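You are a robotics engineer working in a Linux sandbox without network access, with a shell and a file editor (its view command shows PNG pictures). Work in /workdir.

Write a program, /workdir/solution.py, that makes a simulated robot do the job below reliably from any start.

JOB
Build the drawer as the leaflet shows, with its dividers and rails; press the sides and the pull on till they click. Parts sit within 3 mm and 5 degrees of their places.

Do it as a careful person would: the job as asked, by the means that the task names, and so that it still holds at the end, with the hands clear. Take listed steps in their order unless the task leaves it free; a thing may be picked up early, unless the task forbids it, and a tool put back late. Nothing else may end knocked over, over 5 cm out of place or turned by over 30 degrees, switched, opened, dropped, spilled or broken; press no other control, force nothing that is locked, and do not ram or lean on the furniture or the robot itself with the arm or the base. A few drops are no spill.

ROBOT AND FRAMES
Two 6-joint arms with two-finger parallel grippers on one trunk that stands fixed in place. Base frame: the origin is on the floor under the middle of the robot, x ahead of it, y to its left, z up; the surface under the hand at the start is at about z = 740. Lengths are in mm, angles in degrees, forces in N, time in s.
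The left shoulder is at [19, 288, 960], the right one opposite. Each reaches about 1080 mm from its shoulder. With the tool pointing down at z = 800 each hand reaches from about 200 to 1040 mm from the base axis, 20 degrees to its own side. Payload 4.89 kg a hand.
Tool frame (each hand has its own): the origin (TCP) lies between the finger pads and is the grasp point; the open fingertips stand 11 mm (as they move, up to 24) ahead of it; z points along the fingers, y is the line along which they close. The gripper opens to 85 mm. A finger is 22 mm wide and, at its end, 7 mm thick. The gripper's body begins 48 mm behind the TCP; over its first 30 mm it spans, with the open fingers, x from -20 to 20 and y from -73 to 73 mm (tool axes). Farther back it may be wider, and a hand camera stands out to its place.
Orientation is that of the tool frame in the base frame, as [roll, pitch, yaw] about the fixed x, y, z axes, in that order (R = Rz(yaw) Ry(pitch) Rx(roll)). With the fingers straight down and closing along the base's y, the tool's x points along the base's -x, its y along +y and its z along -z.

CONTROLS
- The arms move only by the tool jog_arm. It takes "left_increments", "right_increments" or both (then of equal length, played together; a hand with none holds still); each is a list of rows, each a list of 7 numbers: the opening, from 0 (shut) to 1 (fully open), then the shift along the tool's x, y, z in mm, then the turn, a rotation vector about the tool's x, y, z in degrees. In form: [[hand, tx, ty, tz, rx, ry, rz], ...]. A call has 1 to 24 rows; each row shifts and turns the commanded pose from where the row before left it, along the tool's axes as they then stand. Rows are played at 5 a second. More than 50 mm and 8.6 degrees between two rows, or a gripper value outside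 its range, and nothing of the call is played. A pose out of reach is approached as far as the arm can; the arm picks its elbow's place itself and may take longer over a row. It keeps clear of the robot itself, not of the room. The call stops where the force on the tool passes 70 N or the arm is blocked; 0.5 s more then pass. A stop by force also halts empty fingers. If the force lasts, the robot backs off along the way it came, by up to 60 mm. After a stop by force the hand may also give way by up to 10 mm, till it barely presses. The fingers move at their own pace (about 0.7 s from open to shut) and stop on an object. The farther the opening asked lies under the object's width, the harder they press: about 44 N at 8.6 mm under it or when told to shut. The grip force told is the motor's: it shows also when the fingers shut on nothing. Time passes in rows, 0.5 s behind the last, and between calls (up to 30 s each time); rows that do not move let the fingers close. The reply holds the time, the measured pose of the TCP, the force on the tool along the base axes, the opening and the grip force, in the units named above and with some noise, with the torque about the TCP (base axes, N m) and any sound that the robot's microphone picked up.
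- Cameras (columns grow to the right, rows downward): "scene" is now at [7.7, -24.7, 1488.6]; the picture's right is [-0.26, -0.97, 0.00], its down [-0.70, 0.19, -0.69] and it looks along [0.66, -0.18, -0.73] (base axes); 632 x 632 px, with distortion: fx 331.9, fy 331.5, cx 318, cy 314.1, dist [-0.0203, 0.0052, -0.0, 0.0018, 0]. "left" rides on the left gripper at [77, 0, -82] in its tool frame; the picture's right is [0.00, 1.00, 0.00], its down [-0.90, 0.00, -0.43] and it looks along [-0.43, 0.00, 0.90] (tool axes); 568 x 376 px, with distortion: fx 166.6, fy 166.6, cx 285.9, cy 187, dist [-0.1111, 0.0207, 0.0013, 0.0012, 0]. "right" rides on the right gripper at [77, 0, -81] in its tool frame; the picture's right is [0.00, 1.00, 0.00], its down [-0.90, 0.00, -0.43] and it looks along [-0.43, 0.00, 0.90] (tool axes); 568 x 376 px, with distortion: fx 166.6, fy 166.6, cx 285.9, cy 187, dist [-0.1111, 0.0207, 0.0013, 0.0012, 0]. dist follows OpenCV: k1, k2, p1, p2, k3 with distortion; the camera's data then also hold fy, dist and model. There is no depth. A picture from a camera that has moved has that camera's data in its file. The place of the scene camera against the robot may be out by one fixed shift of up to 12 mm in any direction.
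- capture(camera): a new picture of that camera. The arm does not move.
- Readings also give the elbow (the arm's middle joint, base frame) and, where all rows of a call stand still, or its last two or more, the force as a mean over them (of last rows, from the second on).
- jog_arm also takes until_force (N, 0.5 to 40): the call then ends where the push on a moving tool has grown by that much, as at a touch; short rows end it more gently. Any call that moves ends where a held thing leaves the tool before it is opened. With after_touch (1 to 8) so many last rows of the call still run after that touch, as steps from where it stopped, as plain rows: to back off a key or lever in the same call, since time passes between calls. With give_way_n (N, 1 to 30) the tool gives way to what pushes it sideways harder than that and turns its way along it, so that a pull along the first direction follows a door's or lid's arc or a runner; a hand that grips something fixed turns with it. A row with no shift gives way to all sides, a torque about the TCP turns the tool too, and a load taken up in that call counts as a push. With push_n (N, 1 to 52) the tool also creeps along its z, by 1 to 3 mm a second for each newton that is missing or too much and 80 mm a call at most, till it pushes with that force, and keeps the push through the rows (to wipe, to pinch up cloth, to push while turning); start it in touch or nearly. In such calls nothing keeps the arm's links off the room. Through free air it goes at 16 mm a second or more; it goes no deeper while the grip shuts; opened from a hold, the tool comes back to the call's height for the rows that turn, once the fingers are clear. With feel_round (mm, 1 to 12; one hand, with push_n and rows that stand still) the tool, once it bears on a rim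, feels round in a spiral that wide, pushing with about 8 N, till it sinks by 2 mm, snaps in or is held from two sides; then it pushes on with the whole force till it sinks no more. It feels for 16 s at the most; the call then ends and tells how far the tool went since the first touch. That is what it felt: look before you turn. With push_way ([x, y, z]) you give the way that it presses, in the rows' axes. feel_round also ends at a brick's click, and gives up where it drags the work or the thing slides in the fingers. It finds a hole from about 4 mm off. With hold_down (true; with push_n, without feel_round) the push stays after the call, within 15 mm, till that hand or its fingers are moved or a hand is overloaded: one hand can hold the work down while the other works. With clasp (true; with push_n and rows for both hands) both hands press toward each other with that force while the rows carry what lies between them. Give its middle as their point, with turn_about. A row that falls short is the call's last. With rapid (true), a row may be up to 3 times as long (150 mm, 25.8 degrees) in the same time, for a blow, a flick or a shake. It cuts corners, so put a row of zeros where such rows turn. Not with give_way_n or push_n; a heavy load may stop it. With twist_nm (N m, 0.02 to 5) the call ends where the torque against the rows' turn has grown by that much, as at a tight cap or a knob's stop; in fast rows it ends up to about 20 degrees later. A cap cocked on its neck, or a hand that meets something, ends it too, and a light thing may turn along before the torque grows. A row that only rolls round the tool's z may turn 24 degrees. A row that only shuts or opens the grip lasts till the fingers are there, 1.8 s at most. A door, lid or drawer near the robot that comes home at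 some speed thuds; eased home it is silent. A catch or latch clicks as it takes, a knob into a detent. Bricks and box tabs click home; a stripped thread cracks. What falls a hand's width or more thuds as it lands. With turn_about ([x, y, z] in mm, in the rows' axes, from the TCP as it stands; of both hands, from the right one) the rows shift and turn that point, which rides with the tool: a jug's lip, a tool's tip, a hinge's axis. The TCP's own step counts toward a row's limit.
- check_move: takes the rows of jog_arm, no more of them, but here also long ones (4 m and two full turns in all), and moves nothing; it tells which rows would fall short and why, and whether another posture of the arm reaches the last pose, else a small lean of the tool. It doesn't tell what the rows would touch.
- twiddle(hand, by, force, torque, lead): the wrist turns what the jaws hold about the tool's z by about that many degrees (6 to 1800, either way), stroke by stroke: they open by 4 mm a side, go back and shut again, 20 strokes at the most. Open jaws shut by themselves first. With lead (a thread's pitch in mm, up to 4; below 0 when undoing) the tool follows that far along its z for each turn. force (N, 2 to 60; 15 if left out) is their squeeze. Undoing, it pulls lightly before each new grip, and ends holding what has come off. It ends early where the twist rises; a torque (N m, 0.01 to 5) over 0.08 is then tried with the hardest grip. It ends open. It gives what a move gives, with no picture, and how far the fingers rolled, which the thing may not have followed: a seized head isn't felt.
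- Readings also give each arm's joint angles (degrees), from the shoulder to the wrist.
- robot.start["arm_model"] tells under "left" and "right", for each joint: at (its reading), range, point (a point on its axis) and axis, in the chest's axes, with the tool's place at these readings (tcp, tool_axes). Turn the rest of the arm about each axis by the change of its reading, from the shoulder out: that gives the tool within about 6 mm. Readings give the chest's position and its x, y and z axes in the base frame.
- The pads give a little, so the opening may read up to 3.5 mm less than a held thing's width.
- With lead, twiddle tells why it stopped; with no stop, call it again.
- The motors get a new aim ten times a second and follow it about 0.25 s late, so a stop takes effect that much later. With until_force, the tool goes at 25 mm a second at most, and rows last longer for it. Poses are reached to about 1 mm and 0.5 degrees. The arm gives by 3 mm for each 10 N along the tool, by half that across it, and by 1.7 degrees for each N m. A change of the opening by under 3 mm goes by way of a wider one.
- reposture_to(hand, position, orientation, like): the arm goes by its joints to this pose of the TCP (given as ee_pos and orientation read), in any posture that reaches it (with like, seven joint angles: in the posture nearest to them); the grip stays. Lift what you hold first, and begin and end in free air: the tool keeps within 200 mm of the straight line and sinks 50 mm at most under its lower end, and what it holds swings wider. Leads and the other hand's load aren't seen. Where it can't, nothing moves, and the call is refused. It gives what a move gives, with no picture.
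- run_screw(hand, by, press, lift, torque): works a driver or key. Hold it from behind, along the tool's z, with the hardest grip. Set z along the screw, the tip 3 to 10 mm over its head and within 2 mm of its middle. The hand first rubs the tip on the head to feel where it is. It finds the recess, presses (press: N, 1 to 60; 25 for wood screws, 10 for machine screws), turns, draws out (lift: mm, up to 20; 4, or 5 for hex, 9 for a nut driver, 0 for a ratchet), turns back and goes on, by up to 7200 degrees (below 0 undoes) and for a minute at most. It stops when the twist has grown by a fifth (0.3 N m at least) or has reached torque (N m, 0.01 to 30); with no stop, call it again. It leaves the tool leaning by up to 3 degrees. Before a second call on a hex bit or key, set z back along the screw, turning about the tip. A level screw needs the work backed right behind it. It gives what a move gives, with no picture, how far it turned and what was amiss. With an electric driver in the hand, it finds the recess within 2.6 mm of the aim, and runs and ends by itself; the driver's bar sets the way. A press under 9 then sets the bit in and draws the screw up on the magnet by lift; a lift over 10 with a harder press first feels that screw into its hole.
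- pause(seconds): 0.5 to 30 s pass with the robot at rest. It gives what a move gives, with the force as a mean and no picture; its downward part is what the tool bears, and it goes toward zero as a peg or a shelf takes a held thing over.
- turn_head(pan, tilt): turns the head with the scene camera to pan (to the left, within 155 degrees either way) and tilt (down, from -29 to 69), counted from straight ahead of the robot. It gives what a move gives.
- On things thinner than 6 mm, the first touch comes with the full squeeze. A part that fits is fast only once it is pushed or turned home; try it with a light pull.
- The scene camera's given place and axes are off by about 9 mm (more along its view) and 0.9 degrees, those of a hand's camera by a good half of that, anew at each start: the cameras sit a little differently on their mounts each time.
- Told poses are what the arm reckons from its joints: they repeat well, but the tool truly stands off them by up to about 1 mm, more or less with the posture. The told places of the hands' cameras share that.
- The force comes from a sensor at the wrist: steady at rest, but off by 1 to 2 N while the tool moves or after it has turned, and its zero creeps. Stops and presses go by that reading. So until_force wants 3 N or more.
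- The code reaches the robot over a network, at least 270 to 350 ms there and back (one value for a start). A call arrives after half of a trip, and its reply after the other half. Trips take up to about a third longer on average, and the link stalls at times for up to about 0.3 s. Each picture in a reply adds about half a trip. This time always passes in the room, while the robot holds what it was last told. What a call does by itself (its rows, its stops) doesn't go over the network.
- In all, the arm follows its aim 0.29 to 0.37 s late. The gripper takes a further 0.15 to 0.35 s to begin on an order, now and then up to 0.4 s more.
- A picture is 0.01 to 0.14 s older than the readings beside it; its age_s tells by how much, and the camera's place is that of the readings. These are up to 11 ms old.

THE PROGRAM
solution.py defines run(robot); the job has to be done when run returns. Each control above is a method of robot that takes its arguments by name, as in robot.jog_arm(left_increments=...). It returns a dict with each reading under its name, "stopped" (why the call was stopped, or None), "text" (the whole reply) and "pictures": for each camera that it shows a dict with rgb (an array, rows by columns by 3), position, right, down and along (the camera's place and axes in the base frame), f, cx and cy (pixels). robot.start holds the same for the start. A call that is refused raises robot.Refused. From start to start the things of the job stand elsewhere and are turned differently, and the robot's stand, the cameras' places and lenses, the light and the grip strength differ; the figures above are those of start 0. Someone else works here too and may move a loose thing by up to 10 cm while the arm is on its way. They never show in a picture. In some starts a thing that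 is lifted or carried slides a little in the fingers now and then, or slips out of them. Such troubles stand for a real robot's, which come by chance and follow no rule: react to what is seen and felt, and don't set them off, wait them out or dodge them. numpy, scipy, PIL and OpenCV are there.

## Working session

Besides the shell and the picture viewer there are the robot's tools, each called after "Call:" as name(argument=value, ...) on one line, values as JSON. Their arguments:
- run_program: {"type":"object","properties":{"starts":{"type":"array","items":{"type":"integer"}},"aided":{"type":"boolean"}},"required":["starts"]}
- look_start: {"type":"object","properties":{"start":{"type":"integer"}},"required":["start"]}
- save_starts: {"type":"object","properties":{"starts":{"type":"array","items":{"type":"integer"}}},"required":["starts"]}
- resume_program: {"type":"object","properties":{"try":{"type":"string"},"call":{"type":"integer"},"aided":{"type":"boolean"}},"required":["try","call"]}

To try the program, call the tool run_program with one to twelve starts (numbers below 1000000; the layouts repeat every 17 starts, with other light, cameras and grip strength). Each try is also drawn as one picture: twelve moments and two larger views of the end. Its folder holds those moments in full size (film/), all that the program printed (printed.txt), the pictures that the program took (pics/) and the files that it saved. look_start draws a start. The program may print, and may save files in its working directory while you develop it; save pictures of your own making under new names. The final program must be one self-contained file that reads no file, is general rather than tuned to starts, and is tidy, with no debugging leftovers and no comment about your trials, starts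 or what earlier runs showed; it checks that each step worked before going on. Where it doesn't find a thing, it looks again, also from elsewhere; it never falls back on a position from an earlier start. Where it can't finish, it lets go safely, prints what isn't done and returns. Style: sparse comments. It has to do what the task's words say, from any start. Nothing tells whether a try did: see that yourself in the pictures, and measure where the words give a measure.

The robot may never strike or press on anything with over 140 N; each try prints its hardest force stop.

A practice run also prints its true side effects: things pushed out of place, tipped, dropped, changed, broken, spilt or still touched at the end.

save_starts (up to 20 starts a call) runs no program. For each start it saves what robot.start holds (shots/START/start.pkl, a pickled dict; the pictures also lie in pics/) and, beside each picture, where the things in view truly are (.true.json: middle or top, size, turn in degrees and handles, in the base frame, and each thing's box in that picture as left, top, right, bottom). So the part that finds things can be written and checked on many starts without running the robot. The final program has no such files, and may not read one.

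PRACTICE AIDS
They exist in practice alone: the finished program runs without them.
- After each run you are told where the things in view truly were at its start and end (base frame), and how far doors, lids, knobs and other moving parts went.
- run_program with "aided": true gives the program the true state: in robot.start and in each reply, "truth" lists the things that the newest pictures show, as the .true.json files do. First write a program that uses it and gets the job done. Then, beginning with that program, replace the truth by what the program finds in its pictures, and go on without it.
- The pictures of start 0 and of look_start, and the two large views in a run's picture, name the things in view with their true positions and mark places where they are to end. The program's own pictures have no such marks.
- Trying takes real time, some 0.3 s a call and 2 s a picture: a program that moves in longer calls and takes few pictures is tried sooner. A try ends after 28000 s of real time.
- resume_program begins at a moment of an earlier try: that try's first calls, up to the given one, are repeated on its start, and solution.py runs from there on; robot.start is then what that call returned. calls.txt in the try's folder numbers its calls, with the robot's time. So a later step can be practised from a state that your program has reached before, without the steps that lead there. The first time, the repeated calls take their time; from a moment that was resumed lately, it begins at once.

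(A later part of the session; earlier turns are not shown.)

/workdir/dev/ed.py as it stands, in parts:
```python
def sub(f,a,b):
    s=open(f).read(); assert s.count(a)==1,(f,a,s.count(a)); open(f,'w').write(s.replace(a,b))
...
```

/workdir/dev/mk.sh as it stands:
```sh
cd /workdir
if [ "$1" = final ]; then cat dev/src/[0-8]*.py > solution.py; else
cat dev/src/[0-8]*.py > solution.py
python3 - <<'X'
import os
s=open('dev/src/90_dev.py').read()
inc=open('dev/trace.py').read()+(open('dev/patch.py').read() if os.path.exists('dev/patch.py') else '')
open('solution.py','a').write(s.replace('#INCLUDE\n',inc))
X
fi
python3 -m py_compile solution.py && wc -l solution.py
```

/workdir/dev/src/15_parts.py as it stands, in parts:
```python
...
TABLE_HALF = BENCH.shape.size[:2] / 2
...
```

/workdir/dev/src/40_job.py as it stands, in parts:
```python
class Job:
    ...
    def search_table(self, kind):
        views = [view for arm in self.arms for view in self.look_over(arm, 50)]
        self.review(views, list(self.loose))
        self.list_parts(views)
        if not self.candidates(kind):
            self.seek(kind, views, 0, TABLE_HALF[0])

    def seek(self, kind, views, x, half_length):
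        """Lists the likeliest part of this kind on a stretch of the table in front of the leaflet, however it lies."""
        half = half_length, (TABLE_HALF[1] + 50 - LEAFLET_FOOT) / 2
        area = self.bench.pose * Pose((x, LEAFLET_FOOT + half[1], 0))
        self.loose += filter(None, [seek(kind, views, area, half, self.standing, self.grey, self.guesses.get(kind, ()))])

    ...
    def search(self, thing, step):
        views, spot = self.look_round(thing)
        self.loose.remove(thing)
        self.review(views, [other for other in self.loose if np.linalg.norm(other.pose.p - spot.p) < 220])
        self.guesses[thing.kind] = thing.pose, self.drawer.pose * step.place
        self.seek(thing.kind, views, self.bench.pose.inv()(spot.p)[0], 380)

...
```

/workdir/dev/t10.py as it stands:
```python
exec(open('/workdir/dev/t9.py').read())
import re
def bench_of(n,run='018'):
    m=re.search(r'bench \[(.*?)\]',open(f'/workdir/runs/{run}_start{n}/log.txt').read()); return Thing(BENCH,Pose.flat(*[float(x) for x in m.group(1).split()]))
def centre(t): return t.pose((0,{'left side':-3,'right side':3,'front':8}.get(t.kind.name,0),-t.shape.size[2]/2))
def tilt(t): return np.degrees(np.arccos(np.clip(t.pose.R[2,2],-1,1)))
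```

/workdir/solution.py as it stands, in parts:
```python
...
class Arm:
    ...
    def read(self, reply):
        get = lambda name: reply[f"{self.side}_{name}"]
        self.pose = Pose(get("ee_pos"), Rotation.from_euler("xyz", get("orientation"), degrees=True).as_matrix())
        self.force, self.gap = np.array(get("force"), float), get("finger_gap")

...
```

```bash
cd /workdir && sed -n 260,510p dev/src/40_job.py; cat dev/src/90_dev.py; cat dev/trace.py
```

```text
            thing.local = thing.local.shifted((arm.pose.p - tool.p) * (1, 1, 0))
        arm.go(arm.leaned(arm.aim.raised(60)))

    def drag_clear(self, step, thing):
        """Drags a thing that no hand gets round to where one does: into the open or partly over the table's edge."""
        def effort(way):
            shift, moved = way
            crosswise = np.linalg.norm(np.cross(unit(shift), thing.pose.R[:, 0])) * overlap(thing, self.racked)
            in_vain = sum(np.linalg.norm(p - thing.pose.p) < 20 and line @ unit(shift) > 0.8 for p, line in self.dragged)
            return np.linalg.norm(shift) + 90 * overlap(moved, self.racked, -20) + 200 * (crosswise + in_vain)

        others, thing.lost = without(self.standing, thing), True
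        for shift, moved in sorted(open_ways(thing, others, self.racked, self.bench), key=effort):
            if any(any(takes(arm, moved, others, (0, -32, 32))) for arm in self.arms):
                way = dragging(thing, shift, self.arms, others)
                if way and self.plan(step, [moved], others):
                    return self.drag(thing, shift, *way)

    def release(self, hold):
        arm = hold.arm
        arm.play([arm.pose.raised(0.1)])
        arm.unload()
        arm.grip(hold.gap)
        arm.go(arm.aim.raised(50), step=17)

    def free_spot(self, hold):
        """Where on the table the held part can stand, well off everything else."""
        def cost(pose):
            tool, part = pose * hold.held, Thing(hold.thing.kind, pose)
            strain = hold.arm.strain(tool) + hold.arm.strain(tool.raised(150))
            crowd = sum(overlap(part, self.standing + self.racked, -gap) for gap in (10, 40, 70)) if strain < np.inf else 0
            return strain + 5 * crowd
        return min((self.bench.pose * Pose.flat(x, y, hold.thing.shape.size[2], yaw) for x in range(-460, 461, 40)
                    for y in range(-40, 201, 40) for yaw in (0, 90, 180, 270)), key=cost)

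    def put_back(self, hold):
        arm, seat = hold.arm, hold.origin * hold.grip if hold.origin else self.free_spot(hold) * hold.held
        arm.travel(seat.raised(45), self.height(hold.thing.shape.size[2] + 15))
        if arm.feel(seat.raised(21), 10) and not hold.thing.kind.flat:
            arm.stir(seat.raised(21), 9, 1.5, 12)
        arm.feel(seat.raised(-8), 8, 2)
        self.release(hold)
        hold.thing.lost = True

    def let_go(self):
        """Sets down whatever a hand holds and draws both hands back."""
        arm = self.active = next((arm for arm in self.arms if arm.hold), self.active)
        arm.partner.park()
        if arm.hold:
            self.put_back(arm.hold)
        arm.go(arm.leaned(arm.aim.raised(max(TABLE + 200 - arm.aim.p[2], 5))))

    # Setting a part in

    def watch(self, hold, views):
        """Looks with both hands, and fits the drawer and the other hand's place to what they see."""
        own, side = hold.arm.look(), hold.arm.partner.look()
        side.hand, side.holder, side.screens = self.post, own.hand, [Thing(HAND, Pose(), own.hand)]
        views.append(own)
        free = {self.drawer: LEVEL, self.post: (3, 3, 3, 0.3, 0.3, 0.3), **{view.hand: SWAY for view in views}}
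        priors = {self.post: side.tool, **{view.hand: view.tool for view in views}}
        fit([*views, side], self.assembly, free, [hold.thing], reaches=(5, 3, 2, 1.5, 1), priors=priors)
        if overall([own, side], self.assembly, [hold.thing]) < 0.35:
            raise self.missing(self.drawer)
        return own, side

    def line_up(self, hold, views):
        """Looks, and gives the pose of the tool at which the held part sits in its place."""
        own, side = self.watch(hold, views)
        self.locate(hold.thing, own, side, self.assembly)
        return own.tool * own.hand.local.inv() * self.drawer.pose * hold.place * hold.thing.local.inv()

    def above(self, hold, seat):
        """How far the higher end of the held part stands above its place."""
        ends = hold.thing.local(row((-0.5, 0.5)) * hold.thing.shape.size)
        return (hold.arm.pose(ends) - seat(ends))[:, 2].max()

    def bring(self, step, hold):
        """Carries the part to just above its place, with the other hand looking on."""
        arm, thing, entry = hold.arm, hold.thing, step.entries[0]
        seat = self.drawer.pose * hold.place * thing.local.inv()
        height = self.height(thing.shape.size[2] + 15)
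        outward = hold.place.p * [1, 1, 0] @ self.drawer.pose.R.T
        aside = seat.R[:, 1] * -np.sign(seat.R[:, 1] @ outward + 1e-6) * 50
        arm.travel(arm.leaned(seat.shifted(aside + UP * max(height - seat.p[2], entry + 50))), height)
        views = [arm.look()]
        fit(views, self.assembly, {self.drawer: LEVEL}, [thing], reaches=(5, 3, 2, 1.5))
        if overall(views, self.assembly, [thing]) < 0.3:
            raise self.missing(self.drawer)
        seat = self.drawer.pose * hold.place * thing.local.inv()
        arm.travel(seat.raised(entry + 30), arm.aim.p[2])
        post = lookout(arm.partner, arm, seat, (self.drawer.pose * hold.place).raised(entry), self.standing)
        arm.partner.travel(post, TABLE + 260)
        self.post = Frame(arm.partner.pose)
        arm.go(self.line_up(hold, views).raised(entry + 8))
        return self.line_up(hold, views)

    def insert(self, step, hold, seat):
        """Lowers the part past every edge that may catch it, and down to its place."""
        arm, tries = hold.arm, collections.Counter()
        while not (tries[0] and self.above(hold, seat) < 4 and ("snap" in self.sounds or not step.clicks)):
            entry = next((entry for entry in step.entries if self.above(hold, seat) > entry - 3), 0)
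            if tries[entry] == (len(STIRS) if entry else 3):
                if self.above(hold, seat) > 5:
                    raise Trouble(f"the {hold.thing.kind.name} does not go in")
                return
            if entry and tries[entry]:
                arm.go(arm.aim.raised(18), step=9)
                arm.go(seat.raised(entry + 8), step=9)
                seat = self.line_up(hold, [])
            if entry and arm.feel(seat.raised(entry + 2.5), 12):
                arm.stir(seat.raised(entry + 2.5), 8, STIRS[tries[entry]], 14)
            if not entry:
                arm.feel(seat.raised(4), 12)
                arm.feel(seat.raised(-8), 10 + 5 * tries[0], 1.5)
            tries[entry] += 1
            seat = self.line_up(hold, [])

    def sits(self, hold):
        """Tells whether the part, let go of, is seen in its place."""
        thing = hold.thing
        thing.local, thing.parent = hold.place, self.drawer
        try:
            views = self.watch(hold, [])
            fit(views, [thing], {thing: (1, 1, 3, 0.5, 1, 0.5)}, self.assembly, (4, 2.5, 1.5, 1))
            clear = min(support([view], thing, self.assembly) for view in views) > 0.42
            return clear and misfit(thing.shape, thing.local, hold.place) < 4.5
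        finally:
            thing.local, thing.parent = thing.pose, None

    def press(self, thing):
        """Presses on the part's top with shut fingers; tells whether it has clicked."""
        tip = thing.pose((0, 11 if thing.kind is PULL else 0, 0))
        ways = [(arm, arm.leaned(aimed(tip + 44 * UP, thing.pose.yaw + yaw), 20)) for arm in self.arms for yaw in range(0, 360, 90)]
        ways = [(arm, Pose(tip, tool.R) * backed(24)) for arm, tool in ways]
        arm, tool = min(ways, key=lambda way: way[0].strain(way[1]) + 20 * (1 + way[1].R[2, 2]) + (way[0] is not self.active)
                        + 5 * touches(*way, 0, without(self.standing, thing)))
        self.use(arm)
        arm.opening = 0.0
        arm.travel(tool.raised(20), self.height())
        self.sounds.discard("snap")
        for force in (20, 35):
            if "snap" not in self.sounds:
                arm.feel(arm.aim.raised(-40), force, 2.0)
        arm.go(arm.leaned(arm.aim.raised(50)))
        return "snap" in self.sounds

    def secure(self):
        """Presses the clicked parts on again if one was heard to come off."""
        if "pop" in self.sounds:
            for thing in self.built:
                if any(step.clicks and step.kind is thing.kind for step in LEAFLET):
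                    self.press(thing)
            self.sounds.discard("pop")

    def fasten(self, step, thing, place):
        """Counts a part that is in its place as built, once it has clicked if it should."""
        if step.clicks and "snap" not in self.sounds and not self.press(thing):
            if thing.kind is PULL:
                thing.local = thing.local * HALF_TURN
            raise Trouble(f"the {thing.kind.name} does not click")
        thing.local, thing.parent = place, self.drawer
        self.loose.remove(thing)
        self.built.append(thing)

    def set_in(self, step, hold):
        self.insert(step, hold, self.bring(step, hold))
        self.release(hold)
        sits = self.sits(hold)
        hold.arm.partner.park()
        if not (sits or step.clicks):
            self.drawer.lost = True
            raise self.missing(hold.thing, "is not seen to sit in its place")
        self.fasten(step, hold.thing, hold.place)

    # The job

    def take_stock(self, step):
        """After a mishap, finds again what was lost; tells whether the step turns out to be done."""
        self.let_go()
        if self.drawer.lost:
            self.relocate()
        for thing in [thing for thing in self.loose if thing.lost]:
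            self.search(thing, step)
            for found, place in itertools.product(self.candidates(step.kind), step.places):
                if misfit(found.shape, found.pose, self.drawer.pose * place) < 4.5:
                    self.fasten(step, found, place)
                    return True
        if not self.candidates(step.kind):
            self.search_table(step.kind)
        return False

    def build(self, step):
        self.bumps, self.dragged = [], []
        for attempt in range(10):
            try:
                if attempt and self.take_stock(step):
                    return
                self.secure()
                holds = self.plan(step, self.candidates(step.kind), self.standing)
                if not holds:
                    for thing in self.candidates(step.kind)[:1]:
                        self.drag_clear(step, thing)
                    raise Trouble(f"no {step.kind.name} is seen where a hand can take it")
                self.sounds.discard("snap")
                self.take(holds[0])
                if len(holds) > 1:
                    self.hand_over(*holds)
                return self.set_in(step, holds[-1])
            except Trouble as trouble:
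                print(trouble)
        raise Trouble(f"the {step.kind.name} does not get into its place")

    def prepare(self):
        for _ in range(4):
            try:
                self.overview()
                return self.survey()
            except Trouble as trouble:
                print(trouble)
        raise Trouble("the table cannot be made out")

    def work(self):
        self.prepare()
        while self.todo:
            self.build(self.todo[0])
            self.todo.pop(0)
        self.secure()

    def finish(self):
        for _ in range(3):
            try:
                self.let_go()
                return self.active.park()
            except Trouble as trouble:
                print(trouble)


def run(robot):
    job = Job(robot)
    try:
        job.work()
    except Exception as trouble:
        print(trouble)
    job.finish()
    print("Not done: " + ", ".join(step.kind.name for step in job.todo) if job.todo else "The drawer is built.")


# ---- development logging ----
import pickle, time, traceback, os
np.set_printoptions(suppress=True, precision=2, linewidth=200)
LOG = open('log.txt', 'w'); SHOTS = []; STATE = {'tag': '', 'job': None, 'calls': 0}
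def note(*a): print(*a, file=LOG, flush=True)
def six(P): return np.r_[P.p, turn_of(P.R)]
def xyw(P): return np.r_[P.p, P.yaw].round(1)
class Spy:
    def __init__(s, r): s.r = r; s.start = r.start; s.Refused = r.Refused
    def __getattr__(s, name):
        def call(**k):
            if name == 'jog_arm' and STATE.get('hook'): k = STATE['hook'](k)
            t0 = time.time(); r = getattr(s.r, name)(**k); STATE['calls'] += 1; STATE[name] = STATE.get(name, 0) + time.time() - t0
            if name == 'capture' and 'keys' not in STATE: STATE['keys'] = 1; note('capture keys', list(r))
            if name == 'capture' and 'heard' in r['text']: note('   capture', r['text'][-200:].replace('\n', ' / '))
            if name == 'capture': STATE['pic'] = dict(r['pictures'][k['camera']], side=k['camera'], truth=r.get('truth'), call=STATE['calls'])
            elif name == 'jog_arm':
                h = 'left' if 'left_increments' in k else 'right'; rows = k[h + '_increments']
                extra = [l for l in r['text'].split('\n') if not l.startswith(('left_', 'right_', 'chest', 'head pan', 'time_s'))]
                opts = {a: b for a, b in k.items() if not a.endswith('increments')}
                if r['stopped'] or any(w in r['text'] for w in ('heard', 'out of reach', 'slid', 'slip')):
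                    note('   jog', STATE['calls'], h[0], len(rows), opts, np.array(r[h + '_ee_pos']), 'F', np.array(r[h + '_force']), 'T', np.array(r[h + '_wrist_torque']), 'gap', r[h + '_finger_gap'], ' / '.join(extra)[:260])
            return r
        return call
_vi = View.__init__
def _view(s, picture, arm=None):
    _vi(s, picture, arm); j = STATE['job']; s.n = len(SHOTS)
    SHOTS.append(dict(STATE['pic'], gap=s.gap, tag=STATE['tag'], mount=arm and (arm.mount.p, arm.mount.R), camera=arm and (arm.camera.local.p, arm.camera.local.R),
                      things=[(t.kind.name, 'hand' if t.parent is Frame.HOLDING else 'drawer' if t.parent else None, t.local.p, t.local.R) for t in ([j.drawer] if j.drawer else []) + j.built + j.loose]))
View.__init__ = _view
def traced(cls, name, after):
    f = getattr(cls, name)
    def g(*a, **k):
        t0 = time.time(); old = STATE['tag']; STATE['tag'] = name
        try: r = f(*a, **k)
        except Trouble as e: note(name, 'TROUBLE', e); raise
        except Exception: note(traceback.format_exc()); raise
        finally: STATE['tag'] = old
        after(r, time.time() - t0, *a, **k); return r
    setattr(cls, name, g)
def pr(P): return P.p, P.R
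_build = Job.build; STATES = {}
def build(j, step, *a):
    row = lambda t: (t.kind.name, *pr(t.local))
    STATES[STATE['calls']] = dict(start=START[0], todo=len(j.todo), bench=pr(j.bench.local), grey=j.grey, drawer=pr(j.drawer.local), built=[row(t) for t in j.built], loose=[row(t) for t in j.loose], active=j.active and j.active.side,
        arms=[dict(mount=pr(a.mount), camera=pr(a.camera.local), aim=pr(a.aim), opening=a.opening, gap=a.gap) for a in j.arms], scene=getattr(j, 'scene', None) and pr(j.scene.local))
    note('STEP', step.kind.name, 'call', STATE['calls']); pickle.dump(STATES, open('states.pkl', 'wb'))
    return _build(j, step, *a)
Job.build = build; START = []
def restore(j, S):
    kinds = {k.name: k for k in PARTS}; th = lambda r: Thing(kinds[r[0]], Pose(*r[1:]))
    j.todo = LEAFLET[-S['todo']:]; j.bench = Thing(BENCH, Pose(*S['bench'])); j.grey = S['grey']; j.drawer = Thing(BOTTOM, Pose(*S['drawer']))
    j.built = [th(r) for r in S['built']]; j.loose = [th(r) for r in S['loose']]
    if S.get('scene'): j.scene.local = Pose(*S['scene'])
    for t in j.built: t.parent = j.drawer
    j.racked = [th(r) for r in S['first'] if not kinds[r[0]].flat]
    for a, d in zip(j.arms, S['arms']):
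        a.mount = Pose(*d['mount']); a.camera.local = Pose(*d['camera']); a.aim = a.pose = Pose(*d['aim']); a.opening = d['opening']; a.gap = d['gap']; a.bench = j.bench
        if a.side + '_ee_pos' in S['now']: a.read(S['now']); a.aim = a.pose; a.opening = min(a.gap / 85, 1.0)
        if a.side == S['active']: j.active = a
#INCLUDE
_run = run
def run(robot):
    _ji = Job.__init__; spy = Spy(robot); S = None
    if robot.start['time_s'] > 1:
        cfg = {}; exec(open('/workdir/dev/resume.py').read(), cfg)
        AS = pickle.load(open('/workdir/runs/%s/states.pkl' % cfg['RUN'], 'rb')); S = dict(AS[cfg['CALL']], first=AS[min(AS)]['loose'], now=robot.start); spy.start = S['start']; STATE['calls'] = cfg['CALL']
        def prepare(j):
            if 'LOST' in cfg:
                name, p = cfg['LOST']; t = min((x for x in j.loose if x.kind.name == name), key=lambda x: np.linalg.norm(x.pose.p - cfg.get('NEAR', p)))
                t.local = Pose(p, t.local.R); t.lost = True; j.take_stock(j.todo[0])
        Job.prepare = prepare
        if 'STEPS' in cfg:
            _bb = Job.build; left = [cfg['STEPS']]
            def bb(j, s):
                if not left[0]: raise Trouble('enough')
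                left[0] -= 1; return _bb(j, s)
            Job.build = bb
        exec(cfg.get('PATCH', ''), globals())
    START.append(spy.start)
    def ji(s, r):
        STATE['job'] = s; _ji(s, r)
        if S: restore(s, S); globals().get('AFTER', lambda j: None)(s)
    Job.__init__ = ji; t0 = time.time()
    try: _run(spy)
    except BaseException: note(traceback.format_exc()); print('CRASH', traceback.format_exc()[-600:])
    note('END', STATE['calls'], 'calls', len(SHOTS), 'shots', round(time.time() - t0), 's', 'jog %.0f capture %.0f' % (STATE.get('jog_arm', 0), STATE.get('capture', 0))); pickle.dump(SHOTS, open('shots.pkl', 'wb'))
traced(Job,'overview',lambda r,t,j: note('overview bench',xyw(j.bench.pose),'bottom',xyw(j.drawer.pose),'%.0fs'%t))
traced(Job,'calibrate',lambda r,t,j,a: note('calib',a.side,six(a.mount.inv()*a.camera.local),xyw(j.drawer.pose),np.array([support([v],j.drawer) for v in r]),'%.0fs'%t))
for _n in ('survey','search_table'): traced(Job,_n,lambda r,t,j,*a,**k: note('survey',xyw(j.bench.pose),'; '.join('%s %s'%(x.kind.name,xyw(x.pose).round().astype(int)) for x in j.loose),'%.0fs'%t))
traced(Job,'confirm',lambda r,t,j,x,V,*a: note('  there','#%d'%V[-1].n,xyw(x.pose),np.array([support([v],x,[o for o in j.standing if o is not x]) for v in V]),'like %.2f'%likeness(V,x,[o for o in j.standing if o is not x],j.grey)))
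traced(Job,'take',lambda r,t,j,h: note('take',h.thing.kind.name,r,h.arm.side,'grip',h.grip.p,yaw_and_lean(h.grip),'gap',h.gap,h.arm.gap,'held',six(Pose(R=DOWN)*h.thing.local),'F',h.arm.force,'call',STATE['calls'],'%.0fs'%t))
traced(Job,'set_in',lambda r,t,j,s,h: note('set',s.kind.name,r,'call',STATE['calls'],'%.0fs'%t))

def true_off(t,v):
    nm={'left side':'left drawer side','right side':'right drawer side','back':'drawer back','front':'drawer front','rail':'gallery rail','pull':'edge pull'}.get(t.kind.name,t.kind.name)
    P=t.seen(v); c=P((0,{'left side':-3,'right side':3,'front':8}.get(t.kind.name,0),-t.shape.size[2]/2))
    for x in (SHOTS[-1]['truth'] or [])+(SHOTS[-2]['truth'] or []):
        if x['name']==nm and np.linalg.norm(x['centre']-c)<30: return 'true dz %.1f h %d/%.1f'%(x['centre'][2]-c[2],x['foot_top_z'][1]-x['foot_top_z'][0]-t.shape.size[2],abs(P.R[2,0])*t.shape.size[0])
    return ''
traced(Job,'watch',lambda r,t,j,*a: STATE.update(seen=r))
def _lu(r,t,j,h,V):
    o,s=STATE['seen']; x=h.thing; d=(j.drawer.pose*h.place).inv()*x.seen(o)
    sup=lambda v: (lambda a:a.sum()/(len(a)+10))(np.concatenate([agreement([v],b,[x,*j.assembly]) for b in j.assembly]))
    note('  line #%d'%o.n,'D',xyw(j.drawer.pose)[[0,1,3]],'s %.2f %.2f %.2f %.2f'%(sup(o),sup(s),support([o],x,j.assembly),support([s],x,j.assembly)),'held',six(Pose(R=DOWN)*x.local)[:3].round(1),'%.1f'%np.degrees(np.arcsin(x.local.R[2,0])),'off',six(d).round(1),true_off(x,o))
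traced(Job,'line_up',_lu)
traced(Job,'insert',lambda r,t,j,s,h,seat: note('  insert above seat %.1f'%(h.arm.pose.p[2]-seat.p[2]),'F',h.arm.force,j.sounds,'call',STATE['calls']))
traced(Job,'press',lambda r,t,j,x: note('  press',x.kind.name,j.active.side,r,j.sounds))
traced(Job,'sits',lambda r,t,j,h: note('  sits',r,six((j.drawer.pose*h.place).inv()*h.thing.pose).round(1),'s %.2f %.2f'%tuple(support([v],h.thing,j.assembly) for v in STATE['seen'])))
def _true(x): return [(y['centre'],y['yaw'],y['tilt'],y['foot_top_z']) for s in SHOTS[-3:-2] for y in s['truth'] or [] if x.kind.name.split()[0] in y['name'] and x.kind.name.split()[-1] in y['name']]
traced(Job,'search',lambda r,t,j,x,s: note('search','#%d'%len(SHOTS),[(six(y.pose).round(),y.pose(y.shape.middle).round(1),y.freedom) for y in j.candidates(x.kind)],'TRUE',_true(x),'%.0fs'%t))
traced(Job,'put_back',lambda r,t,j,h: note('put back',h.origin and six(h.origin.inv()*h.thing.pose).round(1),xyw(h.thing.pose)))
traced(Job,'relocate',lambda r,t,j: note('relocate','#%d'%len(SHOTS),xyw(j.drawer.pose),'%.0fs'%t))
traced(Job,'hand_over',lambda r,t,j,a,b: note('hand over',a.arm.side,'to',b.arm.side,b.grip.p,yaw_and_lean(b.grip),'held',six(Pose(R=DOWN)*b.thing.local),'F',b.arm.force,'call',STATE['calls'],'%.0fs'%t))
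def _loc(r,t,j,x,o,s,others):
    if not others: note('  locate #%d'%o.n,six(x.local).round(1),'s %.2f %.2f'%(support([o],x),support([s],x)),'F',j.arms[0].force,j.arms[1].force)
traced(Job,'locate',_loc)
for _n in ('work','build','take_stock','let_go','prepare'): traced(Job,_n,lambda *a: None)
traced(Job,'drag_clear',lambda r,t,j,s,x: note('drag',xyw(x.pose),'%.0fs'%t))
traced(Arm,'slide',lambda r,t,a,s,f: note('  slide',a.side,s,a.pose.p,yaw_and_lean(a.pose),'F',a.force))
```

```bash
cd /workdir && cp -r dev/src dev/src_031 && cat dev/ed.py && sh dev/mk.sh final && python3 - <<'X'
import re,ast,collections
s=open('solution.py').read()
t=ast.parse(s)
names=set()
for n in ast.walk(t):
    if isinstance(n,(ast.FunctionDef,ast.ClassDef)): names.add(n.name)
    if isinstance(n,ast.Name) and isinstance(n.ctx,ast.Store): names.add(n.id)
    if isinstance(n,ast.Attribute) and isinstance(n.ctx,ast.Store): names.add(n.attr)
    if isinstance(n,ast.arg): names.add(n.arg)
for n in sorted(names):
    c=len(re.findall(r'\b'+n+r'\b',s))
    if c<2: print('once',n)
print(max(len(l) for l in s.split('\n')), sum(len(l)>130 for l in s.split('\n')))
X
python3 -m pyflakes solution.py 2>&1 | head; grep -n "#" solution.py; cat dev/t15.py
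```

```text
def sub(f,a,b):
    s=open(f).read(); assert s.count(a)==1,(f,a,s.count(a)); open(f,'w').write(s.replace(a,b))
def between(f,a,b,new):
    s=open(f).read(); i=s.index(a); j=s.index(b,i) if b else len(s); open(f,'w').write(s[:i]+new+s[j:])
H,VI,PA,A,P,J,D=['/workdir/dev/src/'+n+'.py' for n in('00_head','10_vision','15_parts','20_arm','30_plan','40_job','90_dev')]
1674 solution.py
once __call__
once __mul__
once kept
once run
134 4
python3.13: No module named pyflakes
523:        # The pull looks alike both ways round: the way that clips on is found by trying.
1211:    # Finding things
1345:    # Taking and setting down
1481:    # Setting a part in
1604:    # The job
exec(open('/workdir/dev/t10.py').read())
OUT={}
for n,m,d,W,x in cases(starts=eval(sys.argv[1])):
    if not x or x['centre'][2]<700: continue
    t0=time.time(); kind=KINDS[d['kind']]; K=things_at(W[0]); spot=Pose((*d['at'][0][:2],740),bench_of(n).pose.R)
    t=seek(kind,W,spot,(330,330),K,d['grey'],[Pose(*d['at'])])
    e=np.linalg.norm(centre(t)-x['centre']) if t else 999
    OUT[n,m]=t and (kind.name,t.pose.p,t.pose.R,t.freedom)
    dt=t and abs(tilt(t)-x['tilt']); 
    if t and kind is RAIL: dt=min(dt,abs(180-tilt(t)-x['tilt']))
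    if e>4 or dt>6: print(n,m,kind.name,'tilt',x['tilt'],t and 'got %d err %.0f s%.2f'%(tilt(t),e,support(W,t,K)),'%.0fs'%(time.time()-t0),flush=True)
pickle.dump(OUT,open('/tmp/s%s.pkl'%sys.argv[2],'wb')); print(len(OUT),'cases')
```

View /workdir/start0/pics/000_scene.png

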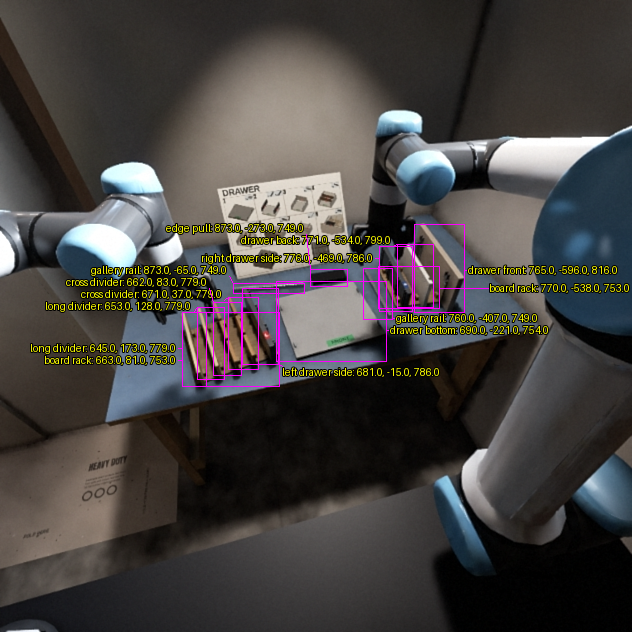

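```bash
cd /workdir && python3 - <<'X'
exec(open('dev/ed.py').read())
sub(J,"self.seek(kind, views, 0, TABLE_HALF[0])","self.list_stray(kind, views, 0, TABLE_HALF[0])")
sub(J,"def seek(self, kind, views, x, half_length):","def list_stray(self, kind, views, x, half_length):")
sub(J,"self.seek(thing.kind, views,","self.list_stray(thing.kind, views,")
X
ls dev/patch.py 2>/dev/null; sh dev/mk.sh
```

```text
1795 solution.py
```

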